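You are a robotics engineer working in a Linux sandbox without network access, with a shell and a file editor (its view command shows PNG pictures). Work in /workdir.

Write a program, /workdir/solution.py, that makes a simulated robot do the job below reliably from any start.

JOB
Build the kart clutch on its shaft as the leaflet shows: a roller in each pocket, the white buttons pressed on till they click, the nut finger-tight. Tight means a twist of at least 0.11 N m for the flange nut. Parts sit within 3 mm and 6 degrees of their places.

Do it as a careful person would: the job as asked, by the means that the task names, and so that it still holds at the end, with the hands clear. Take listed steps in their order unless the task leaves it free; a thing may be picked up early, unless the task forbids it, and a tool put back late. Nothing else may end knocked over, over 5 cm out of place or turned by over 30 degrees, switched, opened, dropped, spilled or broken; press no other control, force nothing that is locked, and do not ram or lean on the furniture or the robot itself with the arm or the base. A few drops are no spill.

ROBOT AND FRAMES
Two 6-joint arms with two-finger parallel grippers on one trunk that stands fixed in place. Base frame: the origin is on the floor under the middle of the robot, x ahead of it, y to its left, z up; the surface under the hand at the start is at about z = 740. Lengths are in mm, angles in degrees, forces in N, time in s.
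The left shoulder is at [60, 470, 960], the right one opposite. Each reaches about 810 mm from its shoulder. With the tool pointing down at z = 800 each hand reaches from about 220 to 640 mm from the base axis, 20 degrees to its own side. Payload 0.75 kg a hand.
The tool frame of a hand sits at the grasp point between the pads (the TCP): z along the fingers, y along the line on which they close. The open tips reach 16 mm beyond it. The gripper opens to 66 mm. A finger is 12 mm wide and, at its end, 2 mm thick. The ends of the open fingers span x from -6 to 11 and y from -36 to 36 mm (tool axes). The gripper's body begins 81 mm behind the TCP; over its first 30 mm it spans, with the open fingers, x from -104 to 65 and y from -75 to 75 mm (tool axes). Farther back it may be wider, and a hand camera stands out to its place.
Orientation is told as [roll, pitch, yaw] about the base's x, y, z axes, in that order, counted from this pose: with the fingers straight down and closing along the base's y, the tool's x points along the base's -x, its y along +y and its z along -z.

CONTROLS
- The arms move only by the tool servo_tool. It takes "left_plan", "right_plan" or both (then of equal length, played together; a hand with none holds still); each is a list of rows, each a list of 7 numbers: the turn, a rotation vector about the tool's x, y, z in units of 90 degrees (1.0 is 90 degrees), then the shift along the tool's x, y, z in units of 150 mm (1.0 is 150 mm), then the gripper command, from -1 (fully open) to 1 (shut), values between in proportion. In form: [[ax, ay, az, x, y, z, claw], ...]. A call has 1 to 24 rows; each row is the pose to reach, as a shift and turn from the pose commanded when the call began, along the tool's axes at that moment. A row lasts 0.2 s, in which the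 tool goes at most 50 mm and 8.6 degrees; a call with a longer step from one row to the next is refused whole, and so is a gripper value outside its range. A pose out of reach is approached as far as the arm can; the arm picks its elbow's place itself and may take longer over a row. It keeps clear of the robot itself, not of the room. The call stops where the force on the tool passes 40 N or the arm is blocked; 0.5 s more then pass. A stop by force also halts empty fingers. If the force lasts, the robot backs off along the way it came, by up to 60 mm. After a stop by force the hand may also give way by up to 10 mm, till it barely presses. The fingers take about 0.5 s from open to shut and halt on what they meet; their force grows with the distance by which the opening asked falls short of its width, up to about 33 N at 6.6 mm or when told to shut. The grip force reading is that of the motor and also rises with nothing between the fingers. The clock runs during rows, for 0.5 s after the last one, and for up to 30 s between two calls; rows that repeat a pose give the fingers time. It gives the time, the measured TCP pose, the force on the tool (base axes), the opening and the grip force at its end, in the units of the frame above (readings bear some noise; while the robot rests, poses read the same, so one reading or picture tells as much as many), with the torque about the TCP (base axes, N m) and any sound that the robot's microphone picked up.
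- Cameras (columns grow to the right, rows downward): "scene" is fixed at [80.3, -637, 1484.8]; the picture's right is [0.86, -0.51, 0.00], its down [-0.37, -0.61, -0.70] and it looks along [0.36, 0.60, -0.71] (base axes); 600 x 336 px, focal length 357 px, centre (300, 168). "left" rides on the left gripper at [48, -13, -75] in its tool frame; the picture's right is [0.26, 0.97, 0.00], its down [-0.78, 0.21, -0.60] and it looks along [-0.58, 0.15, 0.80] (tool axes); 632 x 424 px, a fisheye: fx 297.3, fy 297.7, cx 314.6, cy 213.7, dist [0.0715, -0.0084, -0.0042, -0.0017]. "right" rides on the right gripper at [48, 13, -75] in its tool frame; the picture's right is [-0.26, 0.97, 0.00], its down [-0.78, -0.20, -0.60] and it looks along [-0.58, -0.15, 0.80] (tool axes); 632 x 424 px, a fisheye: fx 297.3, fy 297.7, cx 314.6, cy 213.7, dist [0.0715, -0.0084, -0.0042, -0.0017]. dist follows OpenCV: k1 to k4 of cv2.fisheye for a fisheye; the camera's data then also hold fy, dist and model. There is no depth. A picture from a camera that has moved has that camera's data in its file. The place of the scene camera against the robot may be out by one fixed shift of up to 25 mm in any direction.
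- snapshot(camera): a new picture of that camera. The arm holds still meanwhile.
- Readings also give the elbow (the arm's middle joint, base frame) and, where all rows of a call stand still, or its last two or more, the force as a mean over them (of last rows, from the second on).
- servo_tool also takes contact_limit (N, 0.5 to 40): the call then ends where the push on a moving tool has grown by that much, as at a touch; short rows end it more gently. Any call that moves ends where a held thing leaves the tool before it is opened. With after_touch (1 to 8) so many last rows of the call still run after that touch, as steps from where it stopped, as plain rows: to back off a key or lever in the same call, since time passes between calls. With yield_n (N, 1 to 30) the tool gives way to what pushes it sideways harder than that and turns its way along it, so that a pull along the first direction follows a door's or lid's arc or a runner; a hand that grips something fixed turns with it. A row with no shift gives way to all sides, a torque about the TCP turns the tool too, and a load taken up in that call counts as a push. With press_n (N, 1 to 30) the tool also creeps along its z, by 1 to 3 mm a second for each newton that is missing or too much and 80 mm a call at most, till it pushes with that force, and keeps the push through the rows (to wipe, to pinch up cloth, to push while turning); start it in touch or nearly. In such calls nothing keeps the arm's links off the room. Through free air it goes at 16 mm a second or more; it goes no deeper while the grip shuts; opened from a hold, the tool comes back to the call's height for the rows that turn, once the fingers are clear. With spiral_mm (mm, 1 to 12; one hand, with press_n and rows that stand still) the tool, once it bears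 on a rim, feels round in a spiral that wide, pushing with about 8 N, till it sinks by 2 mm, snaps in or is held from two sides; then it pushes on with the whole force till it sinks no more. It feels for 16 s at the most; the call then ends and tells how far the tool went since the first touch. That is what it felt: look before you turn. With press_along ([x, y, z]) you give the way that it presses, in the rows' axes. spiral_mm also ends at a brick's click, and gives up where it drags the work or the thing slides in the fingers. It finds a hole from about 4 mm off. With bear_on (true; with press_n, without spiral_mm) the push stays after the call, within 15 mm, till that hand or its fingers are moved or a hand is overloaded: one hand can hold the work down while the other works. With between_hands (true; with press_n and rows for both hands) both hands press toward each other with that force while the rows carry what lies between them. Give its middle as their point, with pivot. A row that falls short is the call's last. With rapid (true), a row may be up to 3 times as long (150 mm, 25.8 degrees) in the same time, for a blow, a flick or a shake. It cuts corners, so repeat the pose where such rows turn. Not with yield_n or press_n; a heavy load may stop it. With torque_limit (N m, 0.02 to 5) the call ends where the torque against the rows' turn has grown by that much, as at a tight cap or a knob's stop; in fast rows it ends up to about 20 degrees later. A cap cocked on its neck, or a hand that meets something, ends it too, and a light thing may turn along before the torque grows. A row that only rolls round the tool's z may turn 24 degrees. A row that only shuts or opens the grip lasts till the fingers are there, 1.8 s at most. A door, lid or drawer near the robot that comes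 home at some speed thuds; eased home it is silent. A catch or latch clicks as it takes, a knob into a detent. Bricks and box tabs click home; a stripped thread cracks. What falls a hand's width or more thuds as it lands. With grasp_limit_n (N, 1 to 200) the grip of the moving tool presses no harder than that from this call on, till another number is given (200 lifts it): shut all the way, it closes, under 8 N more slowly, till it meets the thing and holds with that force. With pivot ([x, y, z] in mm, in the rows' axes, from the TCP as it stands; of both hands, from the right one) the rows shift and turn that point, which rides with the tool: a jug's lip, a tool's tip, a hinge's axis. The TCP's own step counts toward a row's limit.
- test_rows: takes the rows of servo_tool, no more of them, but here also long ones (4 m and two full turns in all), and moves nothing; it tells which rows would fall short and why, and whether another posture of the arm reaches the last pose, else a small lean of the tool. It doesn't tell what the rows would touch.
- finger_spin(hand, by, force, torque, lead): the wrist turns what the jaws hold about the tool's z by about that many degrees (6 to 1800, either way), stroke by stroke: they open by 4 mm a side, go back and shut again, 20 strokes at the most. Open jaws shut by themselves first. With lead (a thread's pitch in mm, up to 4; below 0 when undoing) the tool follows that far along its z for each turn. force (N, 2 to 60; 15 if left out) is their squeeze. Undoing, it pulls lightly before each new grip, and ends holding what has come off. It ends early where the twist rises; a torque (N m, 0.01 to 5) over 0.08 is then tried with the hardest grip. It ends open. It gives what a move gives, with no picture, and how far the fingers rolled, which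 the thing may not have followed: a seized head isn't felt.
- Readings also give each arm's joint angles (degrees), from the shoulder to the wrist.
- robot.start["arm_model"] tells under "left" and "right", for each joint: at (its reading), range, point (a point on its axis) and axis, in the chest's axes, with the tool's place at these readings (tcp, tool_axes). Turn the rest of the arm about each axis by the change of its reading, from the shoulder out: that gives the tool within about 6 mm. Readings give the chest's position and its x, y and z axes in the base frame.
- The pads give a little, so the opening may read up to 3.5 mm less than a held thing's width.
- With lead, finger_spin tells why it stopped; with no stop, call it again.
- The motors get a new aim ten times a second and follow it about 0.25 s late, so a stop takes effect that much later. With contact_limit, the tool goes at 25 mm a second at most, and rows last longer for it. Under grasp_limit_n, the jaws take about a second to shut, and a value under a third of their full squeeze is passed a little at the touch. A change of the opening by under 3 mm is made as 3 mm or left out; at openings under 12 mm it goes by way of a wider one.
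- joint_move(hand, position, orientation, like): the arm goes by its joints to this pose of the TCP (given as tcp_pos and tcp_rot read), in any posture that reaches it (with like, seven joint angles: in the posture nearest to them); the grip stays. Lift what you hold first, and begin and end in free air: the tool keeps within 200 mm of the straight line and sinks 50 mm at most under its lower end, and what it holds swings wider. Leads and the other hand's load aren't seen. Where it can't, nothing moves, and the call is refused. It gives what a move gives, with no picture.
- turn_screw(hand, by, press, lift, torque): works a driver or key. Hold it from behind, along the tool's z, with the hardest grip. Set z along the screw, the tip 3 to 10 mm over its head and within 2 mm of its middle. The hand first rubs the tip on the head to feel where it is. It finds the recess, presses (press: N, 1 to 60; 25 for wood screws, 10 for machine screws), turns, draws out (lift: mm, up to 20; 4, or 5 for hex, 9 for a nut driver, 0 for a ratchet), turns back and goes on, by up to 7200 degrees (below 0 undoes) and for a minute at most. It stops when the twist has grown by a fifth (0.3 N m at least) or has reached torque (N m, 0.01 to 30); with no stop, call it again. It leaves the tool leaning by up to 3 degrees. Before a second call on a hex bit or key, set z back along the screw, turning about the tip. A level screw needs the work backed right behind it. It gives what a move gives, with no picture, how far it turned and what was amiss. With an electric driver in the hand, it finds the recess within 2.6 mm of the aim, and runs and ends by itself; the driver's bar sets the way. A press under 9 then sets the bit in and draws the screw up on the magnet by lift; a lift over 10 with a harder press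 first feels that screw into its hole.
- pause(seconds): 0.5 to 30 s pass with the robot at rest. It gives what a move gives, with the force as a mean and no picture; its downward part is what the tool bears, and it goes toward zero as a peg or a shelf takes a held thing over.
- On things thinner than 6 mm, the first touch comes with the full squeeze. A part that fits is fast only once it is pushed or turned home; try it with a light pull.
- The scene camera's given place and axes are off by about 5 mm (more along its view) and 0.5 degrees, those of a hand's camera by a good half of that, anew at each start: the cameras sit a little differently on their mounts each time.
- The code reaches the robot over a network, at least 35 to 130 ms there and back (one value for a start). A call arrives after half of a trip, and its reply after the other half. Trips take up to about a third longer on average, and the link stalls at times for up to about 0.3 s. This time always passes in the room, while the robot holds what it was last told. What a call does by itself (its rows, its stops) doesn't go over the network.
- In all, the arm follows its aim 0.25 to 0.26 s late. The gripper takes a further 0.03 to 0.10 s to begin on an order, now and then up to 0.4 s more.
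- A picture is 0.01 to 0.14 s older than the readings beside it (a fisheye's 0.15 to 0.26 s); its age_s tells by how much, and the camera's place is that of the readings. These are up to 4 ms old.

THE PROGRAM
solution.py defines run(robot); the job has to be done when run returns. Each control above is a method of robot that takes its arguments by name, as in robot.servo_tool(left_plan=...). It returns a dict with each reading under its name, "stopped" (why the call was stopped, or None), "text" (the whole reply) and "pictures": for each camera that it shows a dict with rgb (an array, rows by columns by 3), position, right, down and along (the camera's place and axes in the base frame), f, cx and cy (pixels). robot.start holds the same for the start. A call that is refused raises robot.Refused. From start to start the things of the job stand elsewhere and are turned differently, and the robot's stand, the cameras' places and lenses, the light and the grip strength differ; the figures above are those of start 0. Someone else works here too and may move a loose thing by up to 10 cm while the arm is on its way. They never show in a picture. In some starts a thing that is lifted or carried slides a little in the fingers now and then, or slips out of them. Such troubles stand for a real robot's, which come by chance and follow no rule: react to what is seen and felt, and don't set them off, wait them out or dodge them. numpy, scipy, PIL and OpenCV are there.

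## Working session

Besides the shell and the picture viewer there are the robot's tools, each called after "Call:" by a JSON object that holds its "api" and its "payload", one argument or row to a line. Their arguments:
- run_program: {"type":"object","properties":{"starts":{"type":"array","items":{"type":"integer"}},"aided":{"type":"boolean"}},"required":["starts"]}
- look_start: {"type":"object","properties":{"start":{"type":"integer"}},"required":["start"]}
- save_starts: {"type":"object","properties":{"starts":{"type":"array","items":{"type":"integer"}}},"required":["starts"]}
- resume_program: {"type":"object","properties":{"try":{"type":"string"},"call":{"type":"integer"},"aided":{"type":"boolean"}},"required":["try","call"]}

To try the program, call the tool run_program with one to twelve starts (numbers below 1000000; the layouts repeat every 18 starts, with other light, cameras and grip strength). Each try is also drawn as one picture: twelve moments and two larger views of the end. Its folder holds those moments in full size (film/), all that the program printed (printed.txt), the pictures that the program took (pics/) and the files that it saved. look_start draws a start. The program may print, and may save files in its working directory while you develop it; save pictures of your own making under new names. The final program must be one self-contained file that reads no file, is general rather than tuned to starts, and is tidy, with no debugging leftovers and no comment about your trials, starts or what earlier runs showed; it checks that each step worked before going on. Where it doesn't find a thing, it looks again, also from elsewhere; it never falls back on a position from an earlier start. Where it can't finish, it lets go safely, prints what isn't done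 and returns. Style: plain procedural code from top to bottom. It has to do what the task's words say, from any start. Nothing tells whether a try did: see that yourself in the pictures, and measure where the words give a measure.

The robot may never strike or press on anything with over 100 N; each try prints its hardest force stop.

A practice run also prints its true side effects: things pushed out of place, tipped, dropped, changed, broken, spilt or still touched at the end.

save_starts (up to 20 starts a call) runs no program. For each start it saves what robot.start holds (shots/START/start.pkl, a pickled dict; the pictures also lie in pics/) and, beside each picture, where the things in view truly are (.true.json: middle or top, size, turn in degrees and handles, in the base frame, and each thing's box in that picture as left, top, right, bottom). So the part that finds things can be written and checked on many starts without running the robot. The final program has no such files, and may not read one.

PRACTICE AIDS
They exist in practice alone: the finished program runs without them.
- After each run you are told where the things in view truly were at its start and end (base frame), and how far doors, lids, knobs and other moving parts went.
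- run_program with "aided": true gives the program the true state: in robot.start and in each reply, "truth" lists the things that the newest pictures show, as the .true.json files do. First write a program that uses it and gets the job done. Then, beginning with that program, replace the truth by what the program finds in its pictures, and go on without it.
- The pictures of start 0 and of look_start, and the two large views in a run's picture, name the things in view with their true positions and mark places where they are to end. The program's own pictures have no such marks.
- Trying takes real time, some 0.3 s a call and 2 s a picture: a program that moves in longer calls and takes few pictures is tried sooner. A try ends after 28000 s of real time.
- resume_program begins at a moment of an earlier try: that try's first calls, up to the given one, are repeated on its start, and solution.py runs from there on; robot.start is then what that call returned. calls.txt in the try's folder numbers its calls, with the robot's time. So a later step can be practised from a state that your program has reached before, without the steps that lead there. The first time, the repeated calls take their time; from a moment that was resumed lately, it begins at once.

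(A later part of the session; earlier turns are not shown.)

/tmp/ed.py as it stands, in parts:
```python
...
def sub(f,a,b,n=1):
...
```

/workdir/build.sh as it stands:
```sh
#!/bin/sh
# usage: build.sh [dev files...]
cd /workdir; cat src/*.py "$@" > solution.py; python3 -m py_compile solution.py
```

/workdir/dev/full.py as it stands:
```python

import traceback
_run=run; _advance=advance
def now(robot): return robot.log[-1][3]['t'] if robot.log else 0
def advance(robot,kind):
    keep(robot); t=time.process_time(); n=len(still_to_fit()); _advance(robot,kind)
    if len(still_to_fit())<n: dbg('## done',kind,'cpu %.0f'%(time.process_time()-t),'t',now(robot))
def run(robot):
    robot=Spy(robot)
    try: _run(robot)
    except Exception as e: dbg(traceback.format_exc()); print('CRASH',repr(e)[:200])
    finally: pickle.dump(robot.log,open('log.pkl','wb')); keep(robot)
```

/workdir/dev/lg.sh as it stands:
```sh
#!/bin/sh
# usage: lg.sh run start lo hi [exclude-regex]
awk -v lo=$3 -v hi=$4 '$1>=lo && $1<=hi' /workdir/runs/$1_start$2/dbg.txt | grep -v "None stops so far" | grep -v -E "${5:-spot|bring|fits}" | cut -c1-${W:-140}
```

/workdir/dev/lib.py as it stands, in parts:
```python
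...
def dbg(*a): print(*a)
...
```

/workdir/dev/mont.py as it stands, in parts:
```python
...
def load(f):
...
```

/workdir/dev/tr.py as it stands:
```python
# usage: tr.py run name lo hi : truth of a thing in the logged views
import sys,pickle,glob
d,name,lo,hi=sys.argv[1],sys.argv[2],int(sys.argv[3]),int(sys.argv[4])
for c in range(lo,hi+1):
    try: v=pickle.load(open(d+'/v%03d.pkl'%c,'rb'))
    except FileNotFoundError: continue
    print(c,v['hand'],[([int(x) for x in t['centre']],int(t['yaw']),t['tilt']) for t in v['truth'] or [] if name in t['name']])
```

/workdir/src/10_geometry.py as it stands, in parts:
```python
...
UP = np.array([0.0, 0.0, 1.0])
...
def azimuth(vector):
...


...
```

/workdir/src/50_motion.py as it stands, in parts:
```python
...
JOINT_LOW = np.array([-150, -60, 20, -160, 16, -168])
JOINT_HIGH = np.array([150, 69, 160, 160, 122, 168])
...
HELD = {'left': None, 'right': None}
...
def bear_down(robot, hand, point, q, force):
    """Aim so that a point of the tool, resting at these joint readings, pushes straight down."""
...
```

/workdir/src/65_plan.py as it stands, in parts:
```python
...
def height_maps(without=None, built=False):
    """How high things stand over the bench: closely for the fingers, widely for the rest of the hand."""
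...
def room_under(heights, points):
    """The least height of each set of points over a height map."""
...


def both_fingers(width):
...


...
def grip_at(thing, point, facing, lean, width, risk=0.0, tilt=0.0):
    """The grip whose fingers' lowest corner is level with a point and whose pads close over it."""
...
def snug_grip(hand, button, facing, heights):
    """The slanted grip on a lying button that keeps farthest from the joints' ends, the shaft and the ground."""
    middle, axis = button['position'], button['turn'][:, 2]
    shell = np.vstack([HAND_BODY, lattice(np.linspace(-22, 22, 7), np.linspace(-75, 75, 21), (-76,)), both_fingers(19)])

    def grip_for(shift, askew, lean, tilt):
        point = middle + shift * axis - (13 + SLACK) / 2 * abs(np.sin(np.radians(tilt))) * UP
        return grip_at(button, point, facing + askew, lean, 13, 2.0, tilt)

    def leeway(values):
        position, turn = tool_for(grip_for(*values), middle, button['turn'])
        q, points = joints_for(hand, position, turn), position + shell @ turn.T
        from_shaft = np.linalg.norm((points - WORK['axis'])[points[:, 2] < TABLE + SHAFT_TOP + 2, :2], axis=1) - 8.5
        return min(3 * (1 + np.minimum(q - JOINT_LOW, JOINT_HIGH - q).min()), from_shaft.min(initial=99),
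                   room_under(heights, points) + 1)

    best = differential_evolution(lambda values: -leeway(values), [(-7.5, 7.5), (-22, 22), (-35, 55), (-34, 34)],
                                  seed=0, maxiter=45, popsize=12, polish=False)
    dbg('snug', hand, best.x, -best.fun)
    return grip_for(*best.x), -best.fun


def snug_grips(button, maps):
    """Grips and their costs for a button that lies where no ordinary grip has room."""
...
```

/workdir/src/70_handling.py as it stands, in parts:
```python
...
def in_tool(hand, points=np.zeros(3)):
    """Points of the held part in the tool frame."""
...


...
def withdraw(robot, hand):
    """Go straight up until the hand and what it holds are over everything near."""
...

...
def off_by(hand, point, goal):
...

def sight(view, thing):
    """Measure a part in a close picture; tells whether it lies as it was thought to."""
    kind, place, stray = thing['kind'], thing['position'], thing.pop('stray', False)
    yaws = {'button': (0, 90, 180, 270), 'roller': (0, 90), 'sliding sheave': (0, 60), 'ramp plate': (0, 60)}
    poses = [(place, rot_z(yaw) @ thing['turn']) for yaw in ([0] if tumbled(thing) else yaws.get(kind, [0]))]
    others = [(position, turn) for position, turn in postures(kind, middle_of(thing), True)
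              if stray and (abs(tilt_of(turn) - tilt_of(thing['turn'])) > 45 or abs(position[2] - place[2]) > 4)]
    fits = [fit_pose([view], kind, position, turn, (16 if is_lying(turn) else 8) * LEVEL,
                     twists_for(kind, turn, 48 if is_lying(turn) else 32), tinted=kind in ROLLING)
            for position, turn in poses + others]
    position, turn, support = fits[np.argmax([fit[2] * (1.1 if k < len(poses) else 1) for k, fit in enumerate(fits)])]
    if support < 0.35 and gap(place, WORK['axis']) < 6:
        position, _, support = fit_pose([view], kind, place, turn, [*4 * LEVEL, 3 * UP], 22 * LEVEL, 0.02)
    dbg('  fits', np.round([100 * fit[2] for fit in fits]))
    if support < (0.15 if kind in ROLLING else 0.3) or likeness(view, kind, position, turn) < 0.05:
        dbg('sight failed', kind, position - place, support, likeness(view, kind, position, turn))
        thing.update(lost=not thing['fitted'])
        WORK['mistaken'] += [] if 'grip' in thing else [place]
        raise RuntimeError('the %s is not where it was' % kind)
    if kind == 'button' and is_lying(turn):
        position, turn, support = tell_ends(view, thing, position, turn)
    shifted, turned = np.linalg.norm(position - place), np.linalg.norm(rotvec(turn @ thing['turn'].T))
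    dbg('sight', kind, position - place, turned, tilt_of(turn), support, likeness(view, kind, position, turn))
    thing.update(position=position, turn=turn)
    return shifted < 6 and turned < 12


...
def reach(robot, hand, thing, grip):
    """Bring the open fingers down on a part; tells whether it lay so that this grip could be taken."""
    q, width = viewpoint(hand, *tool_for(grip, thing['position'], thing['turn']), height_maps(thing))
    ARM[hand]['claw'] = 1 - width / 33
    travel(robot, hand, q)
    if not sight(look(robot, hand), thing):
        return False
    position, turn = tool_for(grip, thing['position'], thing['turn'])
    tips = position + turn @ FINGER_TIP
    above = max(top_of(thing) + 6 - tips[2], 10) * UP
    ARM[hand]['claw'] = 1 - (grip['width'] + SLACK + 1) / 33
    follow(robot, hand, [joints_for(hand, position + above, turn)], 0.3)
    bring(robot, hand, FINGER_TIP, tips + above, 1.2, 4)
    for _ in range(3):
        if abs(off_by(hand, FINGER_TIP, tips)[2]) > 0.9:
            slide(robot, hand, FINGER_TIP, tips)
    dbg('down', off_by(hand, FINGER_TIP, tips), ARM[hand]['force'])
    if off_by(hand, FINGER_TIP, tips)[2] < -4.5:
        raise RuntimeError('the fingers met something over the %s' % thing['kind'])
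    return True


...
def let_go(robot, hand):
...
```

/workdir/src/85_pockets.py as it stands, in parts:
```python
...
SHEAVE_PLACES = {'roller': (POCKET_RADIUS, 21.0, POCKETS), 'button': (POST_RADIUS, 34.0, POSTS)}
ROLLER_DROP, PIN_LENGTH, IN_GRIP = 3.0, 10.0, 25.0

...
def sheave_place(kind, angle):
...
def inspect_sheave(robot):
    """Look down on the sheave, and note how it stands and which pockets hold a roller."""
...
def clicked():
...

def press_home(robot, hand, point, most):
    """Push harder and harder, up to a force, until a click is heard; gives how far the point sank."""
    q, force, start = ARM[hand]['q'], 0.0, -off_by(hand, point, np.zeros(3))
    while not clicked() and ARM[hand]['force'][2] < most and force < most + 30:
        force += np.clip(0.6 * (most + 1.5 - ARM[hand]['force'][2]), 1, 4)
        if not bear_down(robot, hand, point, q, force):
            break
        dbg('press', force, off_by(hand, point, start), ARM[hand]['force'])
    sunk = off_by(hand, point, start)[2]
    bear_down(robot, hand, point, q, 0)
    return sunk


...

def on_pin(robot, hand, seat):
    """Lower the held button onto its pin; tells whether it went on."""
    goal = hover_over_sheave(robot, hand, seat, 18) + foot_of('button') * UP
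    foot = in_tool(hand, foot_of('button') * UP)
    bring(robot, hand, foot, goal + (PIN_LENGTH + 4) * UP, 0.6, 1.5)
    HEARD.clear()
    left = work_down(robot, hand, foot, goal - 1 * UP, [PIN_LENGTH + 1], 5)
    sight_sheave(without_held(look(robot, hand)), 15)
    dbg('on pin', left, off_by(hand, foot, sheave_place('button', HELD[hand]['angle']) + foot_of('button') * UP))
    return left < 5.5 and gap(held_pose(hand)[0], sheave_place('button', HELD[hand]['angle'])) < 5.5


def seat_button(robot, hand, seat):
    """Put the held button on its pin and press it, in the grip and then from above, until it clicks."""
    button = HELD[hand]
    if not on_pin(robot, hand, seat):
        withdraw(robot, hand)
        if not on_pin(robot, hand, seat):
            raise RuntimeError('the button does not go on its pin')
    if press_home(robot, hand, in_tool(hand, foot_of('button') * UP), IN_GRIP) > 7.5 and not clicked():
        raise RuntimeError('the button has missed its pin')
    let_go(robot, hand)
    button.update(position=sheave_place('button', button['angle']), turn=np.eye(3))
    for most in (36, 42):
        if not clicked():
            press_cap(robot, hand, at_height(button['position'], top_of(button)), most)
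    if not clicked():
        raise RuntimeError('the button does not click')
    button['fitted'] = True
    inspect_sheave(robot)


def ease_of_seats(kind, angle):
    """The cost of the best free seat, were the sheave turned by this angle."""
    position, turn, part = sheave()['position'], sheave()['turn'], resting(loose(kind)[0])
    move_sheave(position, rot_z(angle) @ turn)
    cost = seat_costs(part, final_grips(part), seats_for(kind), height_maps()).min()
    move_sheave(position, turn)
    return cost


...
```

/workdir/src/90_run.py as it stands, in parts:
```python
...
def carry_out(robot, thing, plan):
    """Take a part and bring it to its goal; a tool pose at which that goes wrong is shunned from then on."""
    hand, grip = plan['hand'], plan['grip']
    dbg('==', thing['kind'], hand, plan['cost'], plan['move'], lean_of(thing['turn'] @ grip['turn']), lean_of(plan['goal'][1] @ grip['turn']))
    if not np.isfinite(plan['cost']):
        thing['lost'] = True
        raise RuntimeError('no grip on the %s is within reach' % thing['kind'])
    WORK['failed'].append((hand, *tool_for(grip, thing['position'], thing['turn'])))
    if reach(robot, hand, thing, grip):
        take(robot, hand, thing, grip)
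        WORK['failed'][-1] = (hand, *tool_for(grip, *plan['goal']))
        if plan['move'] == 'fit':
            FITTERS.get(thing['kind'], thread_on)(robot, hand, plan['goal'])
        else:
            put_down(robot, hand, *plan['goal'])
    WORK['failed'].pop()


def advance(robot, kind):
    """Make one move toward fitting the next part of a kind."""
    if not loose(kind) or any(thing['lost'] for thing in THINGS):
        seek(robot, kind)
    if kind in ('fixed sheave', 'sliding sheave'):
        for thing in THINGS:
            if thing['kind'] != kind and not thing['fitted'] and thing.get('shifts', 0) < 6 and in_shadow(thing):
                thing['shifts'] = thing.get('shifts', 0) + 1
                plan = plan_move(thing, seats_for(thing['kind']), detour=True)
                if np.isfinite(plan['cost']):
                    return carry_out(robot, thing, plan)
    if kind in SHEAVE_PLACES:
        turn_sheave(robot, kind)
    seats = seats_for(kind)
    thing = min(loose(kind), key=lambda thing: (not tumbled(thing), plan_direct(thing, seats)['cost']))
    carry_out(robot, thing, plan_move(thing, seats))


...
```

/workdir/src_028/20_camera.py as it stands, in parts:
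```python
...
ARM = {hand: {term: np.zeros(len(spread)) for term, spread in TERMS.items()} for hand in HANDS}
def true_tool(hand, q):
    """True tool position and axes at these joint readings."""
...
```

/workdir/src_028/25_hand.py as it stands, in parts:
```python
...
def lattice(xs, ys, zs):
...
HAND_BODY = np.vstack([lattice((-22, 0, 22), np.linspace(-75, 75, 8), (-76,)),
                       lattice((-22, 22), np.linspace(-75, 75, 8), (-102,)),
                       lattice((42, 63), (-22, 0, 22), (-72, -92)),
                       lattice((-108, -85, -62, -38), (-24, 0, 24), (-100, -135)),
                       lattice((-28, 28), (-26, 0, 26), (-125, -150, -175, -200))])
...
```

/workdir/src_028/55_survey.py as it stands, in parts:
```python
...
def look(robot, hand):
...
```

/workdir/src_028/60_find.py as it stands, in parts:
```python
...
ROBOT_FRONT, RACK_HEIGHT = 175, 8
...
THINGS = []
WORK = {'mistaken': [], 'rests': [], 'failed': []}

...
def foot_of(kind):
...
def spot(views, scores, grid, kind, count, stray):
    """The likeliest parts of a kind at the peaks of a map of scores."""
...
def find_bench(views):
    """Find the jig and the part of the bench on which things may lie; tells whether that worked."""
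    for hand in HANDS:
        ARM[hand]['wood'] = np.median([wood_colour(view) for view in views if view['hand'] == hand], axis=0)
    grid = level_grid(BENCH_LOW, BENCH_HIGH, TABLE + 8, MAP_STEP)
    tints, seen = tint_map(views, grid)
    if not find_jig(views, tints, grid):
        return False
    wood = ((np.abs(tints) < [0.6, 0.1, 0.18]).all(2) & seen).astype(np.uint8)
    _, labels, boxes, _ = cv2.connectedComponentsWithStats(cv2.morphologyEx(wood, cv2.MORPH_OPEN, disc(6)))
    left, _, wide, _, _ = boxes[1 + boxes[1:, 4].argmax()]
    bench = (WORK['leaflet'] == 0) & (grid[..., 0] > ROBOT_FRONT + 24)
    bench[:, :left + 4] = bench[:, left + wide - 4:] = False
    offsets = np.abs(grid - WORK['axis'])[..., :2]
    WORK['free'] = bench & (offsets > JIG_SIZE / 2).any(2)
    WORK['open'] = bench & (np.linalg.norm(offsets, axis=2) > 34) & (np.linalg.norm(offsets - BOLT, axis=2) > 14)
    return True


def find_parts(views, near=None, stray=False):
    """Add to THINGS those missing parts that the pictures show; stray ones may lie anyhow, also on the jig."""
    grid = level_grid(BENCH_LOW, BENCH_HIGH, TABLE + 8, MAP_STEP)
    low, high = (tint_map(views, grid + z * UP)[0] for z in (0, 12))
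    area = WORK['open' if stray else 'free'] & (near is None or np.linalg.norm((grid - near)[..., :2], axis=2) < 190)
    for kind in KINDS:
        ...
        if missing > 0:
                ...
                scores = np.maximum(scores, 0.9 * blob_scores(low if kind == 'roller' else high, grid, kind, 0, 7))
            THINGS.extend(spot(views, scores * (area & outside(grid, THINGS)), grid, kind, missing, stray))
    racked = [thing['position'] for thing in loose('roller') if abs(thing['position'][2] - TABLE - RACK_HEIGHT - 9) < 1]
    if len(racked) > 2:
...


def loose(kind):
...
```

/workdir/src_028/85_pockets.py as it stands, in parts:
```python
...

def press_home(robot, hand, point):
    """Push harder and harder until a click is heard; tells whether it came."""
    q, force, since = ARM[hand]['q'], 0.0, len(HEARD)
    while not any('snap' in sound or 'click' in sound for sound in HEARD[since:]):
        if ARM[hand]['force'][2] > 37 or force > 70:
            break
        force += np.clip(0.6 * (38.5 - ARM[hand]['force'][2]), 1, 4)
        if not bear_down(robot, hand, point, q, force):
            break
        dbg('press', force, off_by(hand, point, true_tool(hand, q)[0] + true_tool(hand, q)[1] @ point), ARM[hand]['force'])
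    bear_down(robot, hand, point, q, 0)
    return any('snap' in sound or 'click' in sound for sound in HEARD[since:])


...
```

```bash
cd /workdir && ls dev; ls -t dev/*.py | head -12; for f in dev/tfind*.py; do echo "## $f"; cat $f; done | head -60
```

```text
base.py
cal0.pkl
crop.py
e1.py
e2.py
e3.py
e4.py
e5.py
e6.py
e7.py
ed.py
fitk.py
full.py
jl.py
kin.py
lagfit.py
lg.sh
lib.py
mont.py
mot.py
poses_009_start0.pkl
poses_009_start22.pkl
press.py
rz.py
sfm.py
sh.py
show.py
spy.py
survopt.py
t11.py
t11b.py
t11c.py
t11d.py
t11e.py
t11f.py
tbut.py
tcal.py
tfind.py
tgrip.py
thand.py
thand2.py
tinhand.py
tmem.py
top.py
tplan.py
tplan2.py
tr.py
tsight.py
tstray.py
x1.py
x10.py
x11.py
x12.py
x2.py
x3.py
x4.py
x5.py
x6.py
x7.py
x8.py
x9.py
dev/press.py
dev/x12.py
dev/t11f.py
dev/t11e.py
dev/t11d.py
dev/t11c.py
dev/x11.py
dev/tplan.py
dev/t11b.py
dev/t11.py
dev/tstray.py
dev/x10.py
## dev/tfind.py
exec(open('/workdir/dev/lib.py').read())
NAME={'shaft spacer':'spacer','idler bushing':'idler','roller weight':'roller','thick washer':'washer','slide button':'button','flange nut':'nut'}
SP=[]
def dbg(*a): SP.append(a)
for d in (sys.argv[1:] or SURV):
    V=load_run(d,0,62)[:16]; T=truths(V); THINGS.clear(); t=time.time(); SP.clear()
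    for h in HANDS: ARM[h].pop('wood',None)
    ok=find_bench(V); map_ground(); WORK["rests"]=[]; find_parts(V); t=time.time()-t
    A=[];B=[];rows=[]
    for th in THINGS:
        c=[x for x in T if NAME.get(x['name'],x['name'])==th['kind']]
        x=min(c,key=lambda x:gap(x['centre'],th['position'])); rows.append((th,x))
        if gap(x['centre'],th['position'])<25: A.append(complex(*th['position'][:2])); B.append(complex(*x['centre'][:2]))
    A=np.array(A);B=np.array(B); r=np.sum((B-B.mean())*np.conj(A-A.mean())); r/=abs(r); f=lambda p:(complex(*p[:2])-A.mean())*r+B.mean()
    bad=[]
    for th,x in rows:
        e=abs(f(th['position'])-complex(*x['centre'][:2])); k=th['kind']
        dy={'button':lambda:wrap(azimuth(th['turn'][:,2])-x['yaw'],180),'roller':lambda:wrap(azimuth(th['turn'][:,2])-x['yaw']-90,180),'ramp plate':lambda:wrap(azimuth(th['turn'][:,0])-x['yaw'],120),'sliding sheave':lambda:wrap(azimuth(th['turn'][:,0])-x['yaw'],120),'nut':lambda:wrap(azimuth(th['turn'][:,0])-x['yaw'],60)}.get(k,lambda:0)()
        if e>2.5 or abs(dy)>10 or th['score']<0.3 or (k=='roller' and abs(th['position'][2]-757)>1): bad.append('%s %.1f/%d s%.2f'%(k[:7],e,dy,th['score']))
    gh=['%s %.2f*%.2f'%(a[1][:4],a[3],a[4]) for a in SP if a[3]*a[4]>0.1 and min(gap(a[2],t['position']) for t in THINGS if t['kind']==a[1] or len(THINGS)<16)>5]
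    print(d[-7:],ok,len(THINGS),'%.0fs'%t,bad,'ghosts',gh,flush=True)
    pickle.dump((WORK,THINGS),open(d+'/world.pkl','wb'))
```

```bash
cd /workdir && sed -i 's/(grid\[..., 0\] > ROBOT_FRONT + 24)/(grid[..., 0] > ROBOT_FRONT + 6)/' src/60_find.py && (python3 dev/tfind.py runs/030_start{43,101,119,39,60,62,66,71,73,83} > /tmp/f1.txt 2>&1 &  python3 dev/tfind.py runs/029_start{38,42,44,46,49,50,51,52,53,55} runs/026_start25 > /tmp/f2.txt 2>&1; wait); cat /tmp/f1.txt /tmp/f2.txt | cut -c1-220; cat dev/tstray.py
```

```text
start43 True 16 41s ['button 0.6/-86 s0.35'] ghosts ['butt 90.00*0.68', 'butt 90.00*0.62', 'butt 90.00*0.45']
tart101 True 16 43s [] ghosts ['roll 90.00*0.25', 'butt 90.00*0.73', 'butt 90.00*0.69', 'butt 90.00*0.58']
tart119 True 16 44s [] ghosts ['butt 90.00*0.77', 'butt 90.00*0.60', 'butt 90.00*0.59']
start39 True 16 41s [] ghosts ['roll 90.00*0.37', 'butt 90.00*0.79', 'butt 90.00*0.28', 'butt 90.00*0.27']
start60 True 16 38s [] ghosts ['butt 90.00*0.61', 'butt 90.00*0.46', 'butt 90.00*0.28']
start62 True 16 38s [] ghosts ['roll 90.00*0.34', 'butt 90.00*0.56', 'butt 90.00*0.24']
start66 True 16 34s [] ghosts ['butt 90.00*0.63', 'butt 90.00*0.38']
start71 True 16 42s [] ghosts ['roll 90.00*0.41', 'butt 90.00*0.56', 'butt 90.00*0.52', 'butt 90.00*0.31']
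start73 True 16 38s [] ghosts ['butt 90.00*0.30', 'butt 90.00*0.24', 'butt 90.00*0.22']
start83 True 16 42s [] ghosts ['butt 90.00*0.68', 'butt 90.00*0.61', 'butt 90.00*0.59']
start38 True 16 44s ['button 0.6/89 s0.41'] ghosts ['roll 90.00*0.30', 'roll 90.00*0.25', 'butt 90.00*0.53', 'butt 90.00*0.43', 'butt 90.00*0.30']
start42 True 16 38s [] ghosts ['butt 90.00*0.49', 'butt 90.00*0.36', 'butt 90.00*0.23']
start44 True 16 35s [] ghosts ['butt 90.00*0.58', 'butt 90.00*0.43']
start46 True 16 41s ['sliding 0.4/59 s0.49', 'nut 1.1/-15 s0.54'] ghosts ['butt 90.00*0.50', 'butt 90.00*0.47']
start49 True 16 38s [] ghosts ['butt 90.00*0.29', 'butt 90.00*0.28', 'butt 90.00*0.27']
start50 True 16 43s [] ghosts ['roll 90.00*0.24', 'roll 90.00*0.24', 'butt 90.00*0.67', 'butt 90.00*0.35']
start51 True 16 36s ['nut 1.5/-15 s0.55'] ghosts ['butt 90.00*0.34', 'butt 90.00*0.25', 'butt 90.00*0.24']
start52 True 16 37s [] ghosts ['butt 90.00*0.55', 'butt 90.00*0.44', 'butt 90.00*0.28']
start53 True 16 37s [] ghosts ['butt 90.00*0.66', 'butt 90.00*0.36', 'butt 90.00*0.33']
start55 True 16 34s [] ghosts ['butt 90.00*0.30', 'butt 90.00*0.23']
start25 True 16 27s ['button 0.9/-88 s0.31'] ghosts ['butt 90.00*0.77', 'butt 90.00*0.40', 'butt 90.00*0.33']
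# offline: stray search on recorded seek views.  args run:call:kind
exec(open('/workdir/dev/lib.py').read())
import re
_d=dbg
for d in sorted(glob.glob('runs/%s_start*'%sys.argv[1])):
    dbg=lambda *a:None
    V=load_run(d,0,61); find_bench(V); opn=WORK['open']
    for l in open(d+'/dbg.txt'):
        m=re.match(r'(\d+) TIPPED (\w+)',l)
        if not m: continue
        c,kind=int(m[1]),m[2]; S=pickle.load(open(d+'/s%d.pkl'%c,'rb')); WORK.update(S['WORK'],open=opn); ARM.update(S['ARM'])
        p=[t['position'] for t in S['THINGS'] if t['lost']][0]; THINGS[:]=[t for t in S['THINGS'] if not t['lost']]
        V=load_run(d,c+1,c+12)[:3]; out=[]; dbg=lambda *a:out.append('%s %.0f %.2f %.2f'%(a[2][:2].round(),a[3],a[4],a[5])) if a[1]==kind else 0
        find_parts(V,p,True); print(d[-2:],kind,l.split('[(')[-1].strip(),'|',' ; '.join(out))
```

```bash
cd /workdir && grep -n "ROBOT_FRONT + " src/60_find.py && timeout 550 python3 dev/tstray.py 027 2>&1 | cut -c1-260
```

```text
232:    bench = (WORK['leaflet'] == 0) & (grid[..., 0] > ROBOT_FRONT + 6)
13 idler [275.0, -43.0, 757.0], -30.0, 90)] | [274. -37.] 90 0.78 0.60 ; [391.  68.] 90 0.55 0.36 ; [423.  54.] 90 0.54 0.26 ; [173.  44.] 90 0.46 0.40
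13 roller [275.0, 38.0, 746.0], -164.0, 180)] | [272.  38.] 0 0.58 0.65 ; [455. -56.] 90 0.34 0.39
13 nut [279.0, 45.0, 751.0], 102.0, 105)] | [269.  42.] 106 0.90 0.47 ; [172. -81.] 106 0.43 0.50 ; [174. -99.] 106 0.38 0.50 ; [176.   4.] 106 0.36 0.39
13 spacer [354.0, -116.0, 756.0], 60.0, 90)] | [ 355. -119.] 90 0.87 0.64 ; [ 546. -177.] 90 0.27 0.40
13 button [314.0, 77.0, 750.0], -75.0, 0)] | [310.  77.] 0 1.00 0.53
13 nut [275.0, 120.0, 751.0], 157.0, 105)] | [269. 115.] 106 0.70 0.56 ; [174. 199.] 106 0.39 0.44 ; [185. 132.] 106 0.31 0.42 ; [184. 167.] 106 0.28 0.50
20 idler [272.0, -81.0, 757.0], 149.0, 90)] | [274. -75.] 90 0.81 0.56 ; [ 174. -253.] 90 0.54 0.28 ; [ 172. -209.] 90 0.51 0.34 ; [174. -83.] 90 0.42 0.34
20 roller [274.0, -323.0, 746.0], 146.0, 180)] | [ 273. -322.] 0 0.62 0.69 ; [ 415. -291.] 90 0.61 0.54 ; [ 419. -334.] 90 0.59 0.52 ; [ 409. -248.] 90 0.51 0.59
20 nut [268.0, 75.0, 751.0], 26.0, 105)] | [263.  80.] 106 0.90 0.42 ; [174.  77.] 106 0.52 0.41 ; [174.  19.] 106 0.48 0.41 ; [173. 137.] 106 0.45 0.43
20 spacer [557.0, -281.0, 756.0], -180.0, 90)] | [ 556. -285.] 90 0.80 0.61 ; [ 505. -109.] 90 0.42 0.54
20 button [274.0, 154.0, 750.0], -68.0, 0)] | [273. 157.] 0 0.97 0.46
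20 nut [268.0, 75.0, 751.0], 26.0, 105)] | [263.  81.] 106 0.90 0.34 ; [174. -35.] 106 0.54 0.49 ; [175.  71.] 106 0.49 0.39 ; [175. 134.] 106 0.45 0.41
t5 idler [263.0, -352.0, 757.0], 150.0, 90)] | [ 266. -359.] 90 0.76 0.58 ; [ 181. -314.] 90 0.54 0.63 ; [ 195. -227.] 90 0.53 0.63 ; [ 196. -377.] 90 0.52 0.60
t5 roller [261.0, -360.0, 746.0], 162.0, 180)] | [ 267. -360.] 0 0.58 0.68 ; [ 469. -341.] 90 0.46 0.38
t5 nut [578.0, -151.0, 747.0], -138.0, 0)] | [ 583. -151.] 0 0.67 0.64
t5 spacer [264.0, 160.0, 756.0], 149.0, 90)] | [266. 156.] 90 0.74 0.60 ; [425. 211.] 90 0.32 0.26
t5 button [267.0, -80.0, 746.0], 69.0, 90)] | [273. -80.] 90 0.93 0.40 ; [ 305. -229.] 90 0.48 0.21
t5 nut [314.0, -360.0, 751.0], -60.0, 105)] | [ 314. -363.] 106 0.92 0.51 ; [ 179. -499.] 106 0.32 0.54 ; [ 192. -457.] 106 0.31 0.44 ; [ 178. -411.] 106 0.27 0.56
t9 idler [264.0, 38.0, 757.0], -150.0, 90)] | [270.  32.] 90 0.72 0.60 ; [177. 172.] 90 0.64 0.35 ; [192. 131.] 90 0.63 0.33 ; [176. -43.] 90 0.60 0.39
t9 roller [271.0, -120.0, 746.0], 144.0, 180)] | [ 274. -120.] 0 0.60 0.59
t9 nut [273.0, -280.0, 751.0], 65.0, 105)] | [ 270. -275.] 106 0.95 0.47 ; [ 188. -407.] 106 0.35 0.45 ; [ 177. -332.] 106 0.33 0.46 ; [ 184. -219.] 106 0.32 0.49
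t9 spacer [264.0, -273.0, 756.0], 119.0, 90)] | [ 270. -270.] 90 0.72 0.63
```

```bash
cd /workdir && cat dev/jl.py; python3 dev/jl.py runs/030_start101 right 96 130 | cut -c1-200; python3 dev/tr.py runs/030_start101 button 90 135 | cut -c1-140; dev/lg.sh 030 83 90 106 xxx;  python3 dev/jl.py runs/030_start83 right 92 100 | cut -c1-200
```

```text
# usage: jl.py run hand lo hi : aims against readings
exec(open('/workdir/dev/lib.py').read())
d,h,lo,hi=sys.argv[1],sys.argv[2],int(sys.argv[3]),int(sys.argv[4])
ARM.update(pickle.load(open(d+'/arm.pkl','rb'))); L=pickle.load(open(d+'/log.pkl','rb'))
np.set_printoptions(precision=1,suppress=True,linewidth=200)
for i,(n,k,kw,r,aim,load) in enumerate(L):
    if lo<=n<=hi:
        LOAD.update(load); q=read_joints(h,r); nxt=L[i+1][4][h] if i+1<len(L) else q; tip,R=true_tool(h,q)
        print(n,len(kw.get(h+'_plan',[])),'q',q,'aim-q',nxt-q,'tip',tip+R@FINGER_TIP,'F',np.array(r[h+'_contact_force']),r[h+'_width'])
96 2 q [ 24.4  60.6  60.5  77.3  37.7 -60.7] aim-q [ 0.  -1.3 -0.4  0.2 -0.  -0.1] tip [618.5 -68.4 780.7] F [ 3.5  1.6 -1.1] 49.9
98 13 q [ 25.9  70.6  43.8  69.3  41.4 -51.6] aim-q [ 0.3 -0.8 -0.7  0.7 -0.2 -0.5] tip [627.  -38.9 760. ] F [-7.7 -4.2  3.6] 21.1
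99 12 q [ 26.   70.6  44.2  71.8  40.6 -54.5] aim-q [-0.  -0.8 -0.8  0.6 -0.  -0.4] tip [629.6 -37.4 761.9] F [-1.1 -1.4  1.6] 21.1
100 11 q [ 25.9  70.6  44.2  72.6  40.4 -55.4] aim-q [ 0.  -0.8 -0.5  0.4  0.   0. ] tip [630.4 -36.7 763.4] F [-1.3  0.1  0.4] 21.1
101 13 q [ 26.   70.6  45.7  74.8  39.5 -58. ] aim-q [ 0.3 -0.8  0.1  0.8 -0.1 -1. ] tip [628.8 -37.9 756.7] F [0.9 0.8 0.2] 21.1
102 0 q [ 26.   70.6  45.8  74.8  39.5 -58. ] aim-q [ 0.3 -0.8  0.1  0.8 -0.1 -1. ] tip [628.7 -37.9 756.4] F [1.8 0.5 1.4] 21.1
103 0 q [ 26.   70.7  45.8  74.8  39.5 -58. ] aim-q [ 0.3 -0.9  0.   0.8 -0.2 -1.1] tip [628.1 -37.8 755.7] F [ 1.2 -0.1  0.8] 21.1
104 2 q [ 26.   70.7  45.9  74.9  39.2 -57.9] aim-q [ 0.  -1.3 -0.5  0.3  0.  -0.2] tip [629.  -38.3 755.4] F [ 3.7  1.5 -1.4] 21.1
105 18 q [ 26.   59.9  50.5  68.4  41.1 -49.2] aim-q [ 0.3 -2.5 -0.2 -0.2  0.1  0.7] tip [629.4 -38.3 841.5] F [ 7.9  2.7 -3.7] 21.1
106 12 q [ 24.4  60.8  58.3  71.2  39.7 -54.1] aim-q [-0.3 -0.5 -1.2  0.2 -0.2  0.1] tip [615.5 -67.4 782.7] F [-6.1 -2.7  1.8] 49.9
107 2 q [ 24.4  60.8  58.3  71.3  39.4 -54.1] aim-q [-0.  -1.2 -0.5  0.1  0.1  0.1] tip [616.8 -67.9 782.6] F [ 3.   1.1 -1.4] 49.9
109 12 q [ 26.8  66.8  50.7  69.2  36.  -48. ] aim-q [ 0.4 -0.9 -0.7  0.3 -0.6  0. ] tip [624.8 -45.1 758.7] F [-6.5 -3.6  2.5] 21.1
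110 9 q [ 26.8  66.8  50.6  69.6  36.  -47.9] aim-q [ 0.1 -1.5 -0.3  0.6  0.1  0. ] tip [625.1 -44.5 759. ] F [ 0.5  0.3 -0.7] 21.1
111 9 q [ 26.8  66.8  50.6  69.8  36.6 -47.4] aim-q [ 0.1 -1.4 -0.3  0.4 -0.2 -0. ] tip [623.2 -43.4 759.6] F [-4.9 -1.9  1.6] 21.1
112 12 q [ 26.7  67.9  50.3  71.8  35.8 -50. ] aim-q [ 0.1 -0.7 -0.   0.7 -0.5 -0.8] tip [625.1 -43.5 752.7] F [-5.  -2.7  5.4] 20.8
113 9 q [ 26.7  68.   50.1  71.9  36.1 -50. ] aim-q [ 0.1 -0.7 -0.2 -0.  -0.3  0.4] tip [624.9 -43.3 752.7] F [-6.5 -4.7  5.7] 20.8
114 9 q [ 26.7  68.   50.1  71.8  36.1 -49.8] aim-q [ 0.1 -0.6 -0.3  0.1 -0.   0.2] tip [625.  -43.3 752.8] F [-3.2 -2.   3.7] 20.5
115 5 q [ 26.5  67.9  49.8  71.6  36.1 -49.7] aim-q [ 0.2 -1.4 -0.1  0.6 -0.3 -0.2] tip [627.1 -44.3 754.8] F [-3.1 -2.1  2. ] 0.0
116 5 q [ 26.4  67.9  49.7  72.1  36.  -50.1] aim-q [ 0.2 -1.4 -0.2 -0.1 -0.2  0.2] tip [629.1 -44.9 756.3] F [ 1.7  0.1 -0.1] 20.1
117 0 q [ 26.4  68.   49.7  72.1  36.  -50.1] aim-q [ 0.2 -1.4 -0.2 -0.1 -0.2  0.2] tip [629.  -44.9 756.2] F [1.  0.4 0.3] 20.1
118 0 q [ 26.4  67.9  49.7  72.1  35.9 -50.1] aim-q [ 0.2 -1.4 -0.3 -0.1 -0.1  0.2] tip [628.9 -44.8 756.1] F [0.6 0.7 0.2] 20.1
119 2 q [ 26.5  68.   49.4  71.4  36.1 -49.6] aim-q [ 0.1 -1.4 -0.   1.1 -0.5 -0.6] tip [629.1 -44.6 756.8] F [-6.5 -2.1  1.8] 20.1
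120 17 q [ 26.5  58.1  52.5  62.8  39.2 -39. ] aim-q [ 0.3 -2.7 -0.6  0.3 -0.2  0.2] tip [627.9 -44.1 838.5] F [ 1.   0.6 -3.4] 20.1
121 12 q [ 24.4  61.   59.   75.1  38.8 -58.7] aim-q [-0.2 -0.8 -0.7  0.3 -0.3 -0.1] tip [617.7 -66.3 781.8] F [-4.3 -1.7  3.1] 49.9
122 2 q [ 24.4  61.   59.   75.1  38.4 -58.7] aim-q [ 0.1 -1.4 -0.3  0.3  0.2 -0.1] tip [619.2 -67.  781.7] F [ 0.2 -0.7 -0.7] 49.9
124 17 q [ 30.1  65.6  45.9  49.9  31.3 -24. ] aim-q [-0.  -0.4 -0.8 -0.2 -0.1 -0.3] tip [636.6 -29.7 780.4] F [-4.8 -3.3  3.8] 30.1
125 2 q [ 30.1  65.6  45.9  49.1  31.4 -23.2] aim-q [ 0.2 -1.3 -0.3  0.7 -0.2 -1. ] tip [636.7 -31.  779.3] F [-1.3 -1.1  1.4] 30.1
127 10 q [ 29.5  66.7  45.2  53.   31.1 -27.3] aim-q [ 0.4  0.3 -0.3 -1.1  0.5 -0.5] tip [640.8 -31.3 776.7] F [2.8 1.4 8.4] 21.1
128 9 q [ 29.5  65.4  48.7  58.7  28.1 -31.2] aim-q [ 1.3 -0.5  0.6 -1.1  0.3 -1.9] tip [641.5 -33.5 777.5] F [14.6  6.2  4.9] 21.1
129 9 q [ 29.5  64.8  51.1  65.   25.7 -35.4] aim-q [ 1.6  0.8  1.2 -1.4  0.3 -2.3] tip [643.  -34.7 777.6] F [10.5  2.7 14.2] 21.1
130 0 q [ 29.5  64.8  51.1  65.   25.7 -35.4] aim-q [ 1.6  0.7  1.2 -1.4  0.3 -2.3] tip [643.  -34.7 777.5] F [10.8  2.8 12.9] 21.1
94 right [([330, -235, 746], -130, 90), ([363, -126, 746], -142, 90), ([621, -40, 746], 63, 90)]
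97 right [([330, -235, 746], -130, 90), ([363, -126, 746], -142, 90), ([621, -40, 746], 63, 90)]
108 right [([330, -235, 746], -130, 90), ([363, -126, 746], -142, 90), ([621, -40, 746], 63, 90)]
123 right [([330, -235, 746], -130, 90), ([363, -126, 746], -142, 90), ([622, -37, 747], 137, 90)]
126 right [([330, -235, 746], -130, 90), ([363, -126, 746], -142, 90), ([622, -37, 747], 137, 90)]
90 on shaft spacer [-0.2  0.1 -0.2] 0.42 [60. 58. 41. 19. 20. 25. 25. 25. 26. 31. 38. 41. 39.]
90 ## done spacer cpu 3 t 218.60
90 snug right [ -6.3 -20.4  46.5  31.9] 0.19
90 snug right [  7.5 -18.8   2.5  -0.6] -23.88
90 == button right 8.09 shift 44/46 99/46
94   fits [33. 17. 30. 16.]
94   hole 0.85 0.50 0.41
94 sight button [-0.3 -0.9  0. ] 0.78 90.00 0.50 1.00
96 bring 1 [-0.8 -0.1 -1.4]
99 down [-0.6  0.2 -1.4] [-1.6 -1.4  3. ]
100 gripped 11.50
102 in hand [-0.2  0.2  0. ] 0.08
105 sink 17.22 13.00 [ 0.2 -0.  -5. ] [-2.1 -0.   1.7]
106 sink 4.98 6.98 [ 0.4 -0.6 -0.9] [-2.4 -0.8  6.2]
106 put down [ 0.4 -0.6 -0.4]
92 13 q [ 24.5  61.1  57.1  69.3  40.1 -50.4] aim-q [ 0.2 -0.9 -0.4  0.2  0.1 -0. ] tip [618.5 -68.2 782.6] F [-2.  -2.2  1.1] 50.0
93 2 q [ 24.5  61.1  57.1  69.   40.5 -50.2] aim-q [-0.1 -1.4 -0.3  0.3 -0.4 -0. ] tip [616.9 -68.  782. ] F [-5.5 -2.1  0.8] 50.0
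95 12 q [ 26.4  67.6  48.1  65.8  39.4 -44. ] aim-q [ 0.3 -0.6 -1.   0.2 -0.1  0.1] tip [623.3 -45.9 759. ] F [-7.1 -4.3  3. ] 21.0
96 9 q [ 26.4  67.6  48.1  67.   39.  -45.3] aim-q [-0.1 -1.3 -0.5 -0.   0.1  0.1] tip [625.3 -44.8 761.1] F [ 4.2  1.1 -1.7] 21.0
97 12 q [ 26.4  68.8  48.2  69.2  38.2 -47.8] aim-q [-0.1 -0.6 -0.6  0.1  0.2 -0.1] tip [625.2 -45.1 750.9] F [-2.3 -2.8  4.5] 20.9
98 9 q [ 26.3  68.8  48.   69.2  38.5 -47.7] aim-q [-0.  -0.7 -0.4  0.3 -0.1 -0.1] tip [625.  -45.1 751. ] F [-6.  -2.2  3.3] 20.9
99 9 q [ 26.3  68.9  48.   69.3  38.5 -47.5] aim-q [-0.1 -0.6 -0.5  0.4  0.1 -0.3] tip [625.1 -45.1 751.1] F [-0.7 -1.6  1.7] 20.9
100 5 q [ 26.3  68.9  47.9  69.   38.6 -47.1] aim-q [-0.1 -1.3 -0.5  0.3 -0.1 -0.2] tip [624.8 -45.2 750.8] F [-4.7 -1.6  1.4] 11.5
```

```bash
cd /workdir && cp -r src src_030 && cat dev/ed.py dev/t11f.py && python3 - <<'E'
exec(open('/workdir/dev/ed.py').read())
sub('85_pockets','ROLLER_DROP, PIN_LENGTH, IN_GRIP = 3.0, 10.0, 25.0','ROLLER_DROP, PIN_LENGTH, HARDEST_PRESS = 3.0, 10.0, 37.0')
s=open('/workdir/src/85_pockets.py').read()
a=s.index('def press_home'); b=s.index('def on_pin')
s=s[:a]+'''def press_home(robot, hand, point):
    """Push harder and harder until a click is heard, or the point sinks as it does beside a pin."""
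    q, force, start = ARM[hand]['q'], 0.0, -off_by(hand, point, np.zeros(3))
    while not clicked() and ARM[hand]['force'][2] < HARDEST_PRESS and force < 70:
        force += np.clip(0.6 * (HARDEST_PRESS + 1.5 - ARM[hand]['force'][2]), 1, 4)
        if not bear_down(robot, hand, point, q, force) or off_by(hand, point, start)[2] > 11.5:
            break
        dbg('press', force, off_by(hand, point, start), ARM[hand]['force'])
    bear_down(robot, hand, point, q, 0)


'''+s[b:]
a=s.index('def seat_button'); b=s.index('def ease_of_seats')
s=s[:a]+'''def seat_button(robot, hand, seat):
    """Put the held button on its pin and press it until it clicks."""
    button = HELD[hand]
    if not on_pin(robot, hand, seat):
        withdraw(robot, hand)
        if not on_pin(robot, hand, seat):
            raise RuntimeError('the button does not go on its pin')
    press_home(robot, hand, in_tool(hand, foot_of('button') * UP))
    if not clicked():
        raise RuntimeError('the button does not click')
    button['fitted'] = True
    let_go(robot, hand)
    button.update(position=sheave_place('button', button['angle']), turn=np.eye(3))
    inspect_sheave(robot)


'''+s[b:]
open('/workdir/src/85_pockets.py','w').write(s)
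sub('60_find','''            THINGS.extend(spot(views, scores * (area''','''            if kind in ('nut', 'idler', 'spacer'):  # the shade of the robot's base has their tint
                scores[grid[..., 0] < ROBOT_FRONT + 24] *= 0.6
            THINGS.extend(spot(views, scores * (area''')
sub('60_find',"WORK = {'mistaken': [], 'rests': [], 'failed': []}","WORK = {'mistaken': [], 'rests': [], 'failed': [], 'beyond reach': 0}")
sub('90_run','''        thing['lost'] = True
        raise RuntimeError('no grip on the %s is within reach' % thing['kind'])''','''        thing['lost'] = True
        WORK['beyond reach'] += 1
        raise (LookupError if WORK['beyond reach'] > 2 else RuntimeError)('the %s is beyond reach' % thing['kind'])''')
sub('90_run',"thing.get('shifts', 0) < 6","thing.get('shifts', 0) < 10")
sub('65_plan',"return grip_at(button, point, facing + askew, lean, 13, 2.0, tilt)","return dict(grip_at(button, point, facing + askew, lean, 13, 2.0, tilt), width=11, snug=True)")
sub('65_plan','''        return min(3 * (1 + np.minimum(q - JOINT_LOW, JOINT_HIGH - q).min()), from_shaft.min(initial=99),
                   room_under(heights, points) + 1)''','''        spare = 1 + np.minimum(q - JOINT_LOW, JOINT_HIGH - q).min()
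        return min(3 * spare, 15 * spare + 10, from_shaft.min(initial=99), room_under(heights, points) + 1)''')
sub('70_handling','''def sight(view, thing):
    """Measure a part in a close picture; tells whether it lies as it was thought to."""''','''def sight(view, thing, leeway):
    """Measure a part in a close picture; tells whether it lies within some mm of where it was thought to."""''')
sub('70_handling',"    return shifted < 6 and turned < 12","    return shifted < leeway and turned < 6 + leeway")
sub('70_handling',"    if not sight(look(robot, hand), thing):","    if not sight(look(robot, hand), thing, 1.3 if 'snug' in grip else 6):")
E
grep -n "sight(" src/*.py
cat > dev/t11g.py <<'E'
exec(open('/workdir/dev/lib.py').read())
for r,c in [('030_start101',c) for c in (94,105,120,123,133)]+[('030_start83',90),('030_start119',89)]:
    S=pickle.load(open('runs/%s/s%d.pkl'%(r,c),'rb')); ARM.update(S['ARM']); WORK.update(S['WORK']); THINGS[:]=S['THINGS']
    b=max(loose('button'),key=lambda t:t['position'][0]); print(r,c,(b['position']-WORK['axis'])[:2],azimuth(b['turn'][:,2])); t=time.time()
    snug_grips(b,height_maps(b)); print('  %.0fs'%(time.time()-t))
E
python3 dev/t11g.py
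```

```text
import sys
def sub(f,a,b,n=1):
    f='/workdir/src/'+f+'.py'; s=open(f).read()
    assert s.count(a)>=1,(f,a)
    assert n==0 or s.count(a)==n,(f,a,s.count(a))
    open(f,'w').write(s.replace(a,b))
def func(f,name,new):
    """replace a whole top-level function"""
    f='/workdir/src/'+f+'.py'; s=open(f).read(); i=s.index('def '+name+'(')
    import re
    m=re.search(r'\n\n\n(?=\S)',s[i:]); j=i+m.start() if m else len(s.rstrip('\n'))
    open(f,'w').write(s[:i]+new.strip('\n')+s[j:] if new.strip() else s[:i]+s[j:].lstrip('\n'))
exec(open('/workdir/dev/lib.py').read())
for st in (11,29,47,65):
    S=pickle.load(open('runs/028_start%d/s60.pkl'%st,'rb')); ARM.update(S['ARM']); WORK.update(S['WORK']); THINGS[:]=S['THINGS']; map_ground()
    b=max(loose('button'),key=lambda t:t['position'][0]); b['position']=b['position']+[0.8,1.2,0]; t=time.time()
    p=plan_move(b,seats_for('button'),True); print(p['cost'],p['hand'],p['goal'][0],time.time()-t)
    pos,R=tool_for(p['grip'],b['position'],b['turn']); print(viewpoint(p['hand'],pos,R,height_maps(b)))
src/70_handling.py:151:def sight(view, thing, leeway):
src/70_handling.py:189:    if not sight(look(robot, hand), thing, 1.3 if 'snug' in grip else 6):
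030_start101 94 [75.94 20.45] 65.48828357979346
snug right [ -2.18 -17.89  51.02  29.81] 1.5142969581801111
snug right [ -3.92  17.82 -34.88  13.41] -9.222251574020675
  3s
030_start101 105 [75.92 23.29] 68.68979323099813
snug right [ -6.5  -21.99  47.97  30.43] -0.17794698168381728
snug right [ -4.86  16.23 -34.81  14.75] -9.526239293997037
  2s
030_start101 120 [75.81 22.27] 65.56892898250905
snug right [ -3.58 -17.63  49.77  29.31] 0.08526186150834292
snug right [ -3.98  19.15 -34.95  14.71] -9.525732293065289
  2s
030_start101 123 [77.11 25.74] 48.344484543100805
snug right [  7.43 -13.66  41.3   14.67] 2.5207188051884177
snug right [  2.11 -21.12 -34.7   -7.61] 1.5255336678425735
  2s
030_start101 133 [75.68 23.67] 49.263359335832895
snug right [-3.94  1.41 52.52 28.94] -0.7637230374184583
snug right [  4.5  -21.82 -34.87  -7.09] 1.8303070326709445
  2s
030_start83 90 [75.82 20.74] 65.30503320992798
snug right [ -6.17 -20.66  46.21  31.66] 0.16463618399905044
snug right [ -7.29  16.06 -34.96  10.98] -10.671311288686297
  2s
030_start119 89 [75.96 20.7 ] 64.97711180672475
snug right [ -6.07 -20.25  46.25  31.79] 0.18596822552274261
snug right [ -7.5   16.39 -34.93  11.09] -10.693356917058054
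  2s
```

```bash
cd /workdir && cat src/25_hand.py; grep -n "MAP_STEP *=\|MAP_STEP," src/*.py | head -3; grep -n -A4 "^def lattice\|^def disc" src/*.py
```

```text
# ---------------------------------------------------------------- the hand's shape

def lattice(xs, ys, zs):
    return np.array([[x, y, z] for x in xs for y in ys for z in zs], float)


FINGER_TIP = np.array([3.0, 0.6, 15.8])
HAND_BODY = np.vstack([lattice((-22, 0, 22), np.linspace(-75, 75, 8), (-76,)),
                       lattice((-22, 22), np.linspace(-75, 75, 8), (-102,)),
                       lattice((42, 63), (-22, 0, 22), (-72, -92)),
                       lattice((-108, -85, -62, -38), (-24, 0, 24), (-100, -135)),
                       lattice((-28, 28), (-26, 0, 26), (-125, -150, -175, -200))])


def finger_points(width, side):
    """Points on one finger, in the tool frame."""
    return np.array([[x, FINGER_TIP[1] + side * (width / 2 + y), FINGER_TIP[2] - depth]
                     for depth in (0, 4, 9, 15, 22, 30, 42, 56, 72, 90)
                     for x in np.linspace(-2 - 0.39 * min(depth, 58), 8 + 0.3 * min(depth, 62), 3)
                     for y in (0.14 * depth, 2 + 0.44 * min(depth, 60))])


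def clear_of_fingers(view):
    """Mask of the pixels that show neither a finger nor the dark rim of the lens."""
    hand = view['hand']
    place, axes = mount(hand)
    hidden = np.zeros(view['rgb'].shape[:2], np.uint8)
    for side in (-1, 1):
        pixels = to_pixels(hand, (finger_points(view['width'], side) - place) @ axes).reshape(-1, 6, 2)
        for near, far in zip(pixels, pixels[1:]):
            cv2.fillConvexPoly(hidden, cv2.convexHull(np.vstack([near, far]).round().astype(np.int32)), 1)
    hidden = cv2.dilate(hidden, disc(4))
    lens = ARM[hand]['lens']
    rows, columns = np.indices(hidden.shape)
    off_axis = np.hypot(columns - lens['centre'][0], rows - lens['centre'][1]) / lens['focal'][0]
    clear = ((hidden == 0) & (off_axis < 1.1)).astype(np.uint8)
    return cv2.copyMakeBorder(clear[3:-3, 3:-3], 3, 3, 3, 3, cv2.BORDER_CONSTANT)


src/30_calibration.py:3:BENCH_LOW, BENCH_HIGH, MAP_STEP = (150, -720), (790, 720), 2.0
src/20_camera.py:89:def disc(radius):
src/20_camera.py-90-    return cv2.getStructuringElement(cv2.MORPH_ELLIPSE, (2 * int(radius) + 1,) * 2)
src/20_camera.py-91-
src/20_camera.py-92-
src/20_camera.py-93-def level_grid(low, high, z, step=1.0):
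--
src/25_hand.py:3:def lattice(xs, ys, zs):
src/25_hand.py-4-    return np.array([[x, y, z] for x in xs for y in ys for z in zs], float)
src/25_hand.py-5-
src/25_hand.py-6-
src/25_hand.py-7-FINGER_TIP = np.array([3.0, 0.6, 15.8])
```

```bash
cd /workdir && python3 - <<'E'
exec(open('/workdir/dev/ed.py').read())
sub('65_plan',"    shell = np.vstack([HAND_BODY, lattice(np.linspace(-22, 22, 7), np.linspace(-75, 75, 21), (-76,)), both_fingers(19)])",
"    rail = lattice(np.linspace(-22, 22, 7), np.linspace(-75, 75, 21), np.linspace(-102, -76, 4))\n    shell = np.vstack([HAND_BODY, rail, both_fingers(19)])")
E
python3 dev/t11g.py
cat > /tmp/a.py <<'E'
exec(open('/workdir/dev/lib.py').read())
S=pickle.load(open('runs/030_start101/s123.pkl','rb')); ARM.update(S['ARM']); WORK.update(S['WORK'])
rail = lattice(np.linspace(-22, 22, 12), np.linspace(-75, 75, 41), np.linspace(-102, -76, 8))
for q in ([29.5,66.7,45.2,53,31.1,-27.3],[29.5,65.4,48.7,58.7,28.1,-31.2],[29.5,64.8,51.1,65,25.7,-35.4],[26.3,68.9,48,69.3,38.5,-47.5]):
    tip,R=true_tool('right',np.array(q))
    for n,P in (('body',HAND_BODY),('rail',rail),('fing',both_fingers(21))):
        W=tip+P@R.T; d=np.hypot(np.maximum(np.linalg.norm((W-WORK['axis'])[:,:2],axis=1)-7,0),np.maximum(W[:,2]-866,0)); k=d.argmin(); print(n,d[k].round(1),P[k],W[k,2].round(),end=' | ')
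    print((WORK['axis']+126*UP-tip)@R)
E
python3 /tmp/a.py
```

```text
030_start101 94 [75.94 20.45] 65.48828357979346
snug right [ -2.18 -17.89  51.02  29.81] 1.5142969581801111
snug right [ -3.92  17.82 -34.88  13.41] -9.222251574020675
  2s
030_start101 105 [75.92 23.29] 68.68979323099813
snug right [ -6.5  -21.99  47.97  30.43] -0.17794698168381728
snug right [ -4.86  16.23 -34.81  14.75] -9.526239293997037
  3s
030_start101 120 [75.81 22.27] 65.56892898250905
snug right [ -3.58 -17.63  49.77  29.31] 0.08526186150834292
snug right [ -3.98  19.15 -34.95  14.71] -9.525732293065289
  2s
030_start101 123 [77.11 25.74] 48.344484543100805
snug right [-6.33  2.52 52.16 28.4 ] -0.843219199932264
snug right [  1.67 -21.74 -32.01 -33.59] -16.531367284895282
  2s
030_start101 133 [75.68 23.67] 49.263359335832895
snug right [-3.94  1.41 52.52 28.94] -0.7637230374184583
snug right [  3.81 -21.99 -32.31 -33.76] -16.841727500290972
  2s
030_start83 90 [75.82 20.74] 65.30503320992798
snug right [ -6.17 -20.66  46.21  31.66] 0.16463618399905044
snug right [ -7.29  16.06 -34.96  10.98] -10.671311288686297
  2s
030_start119 89 [75.96 20.7 ] 64.97711180672475
snug right [ -6.07 -20.25  46.25  31.79] 0.18596822552274261
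snug right [ -7.5   16.39 -34.93  11.09] -10.693356917058054
  2s
body 6.1 [  22.   75. -102.] 872.0 | rail 0.0 [ 18.    67.5  -90.86] 864.0 | fing 14.6 [ 26.6  39.5 -74.2] 835.0 | [ 21.62  70.   -95.63]
body 6.3 [  22.   75. -102.] 872.0 | rail 0.0 [ 18.    67.5  -90.86] 864.0 | fing 14.1 [ 26.6  39.5 -74.2] 835.0 | [ 21.12  70.36 -94.36]
body 5.3 [  22.   75. -102.] 871.0 | rail 0.0 [ 18.    67.5  -94.57] 866.0 | fing 14.3 [ 26.6  39.5 -74.2] 834.0 | [ 20.8   71.55 -94.51]
body 6.1 [  0.  75. -76.] 846.0 | rail 4.6 [ 10.  75. -76.] 839.0 | fing 16.8 [ 24.8   37.74 -40.2 ] 790.0 | [ -7.79  97.03 -82.72]
```

```bash
cd /workdir && ./build.sh dev/spy.py dev/full.py
```

```text
(no output)
```

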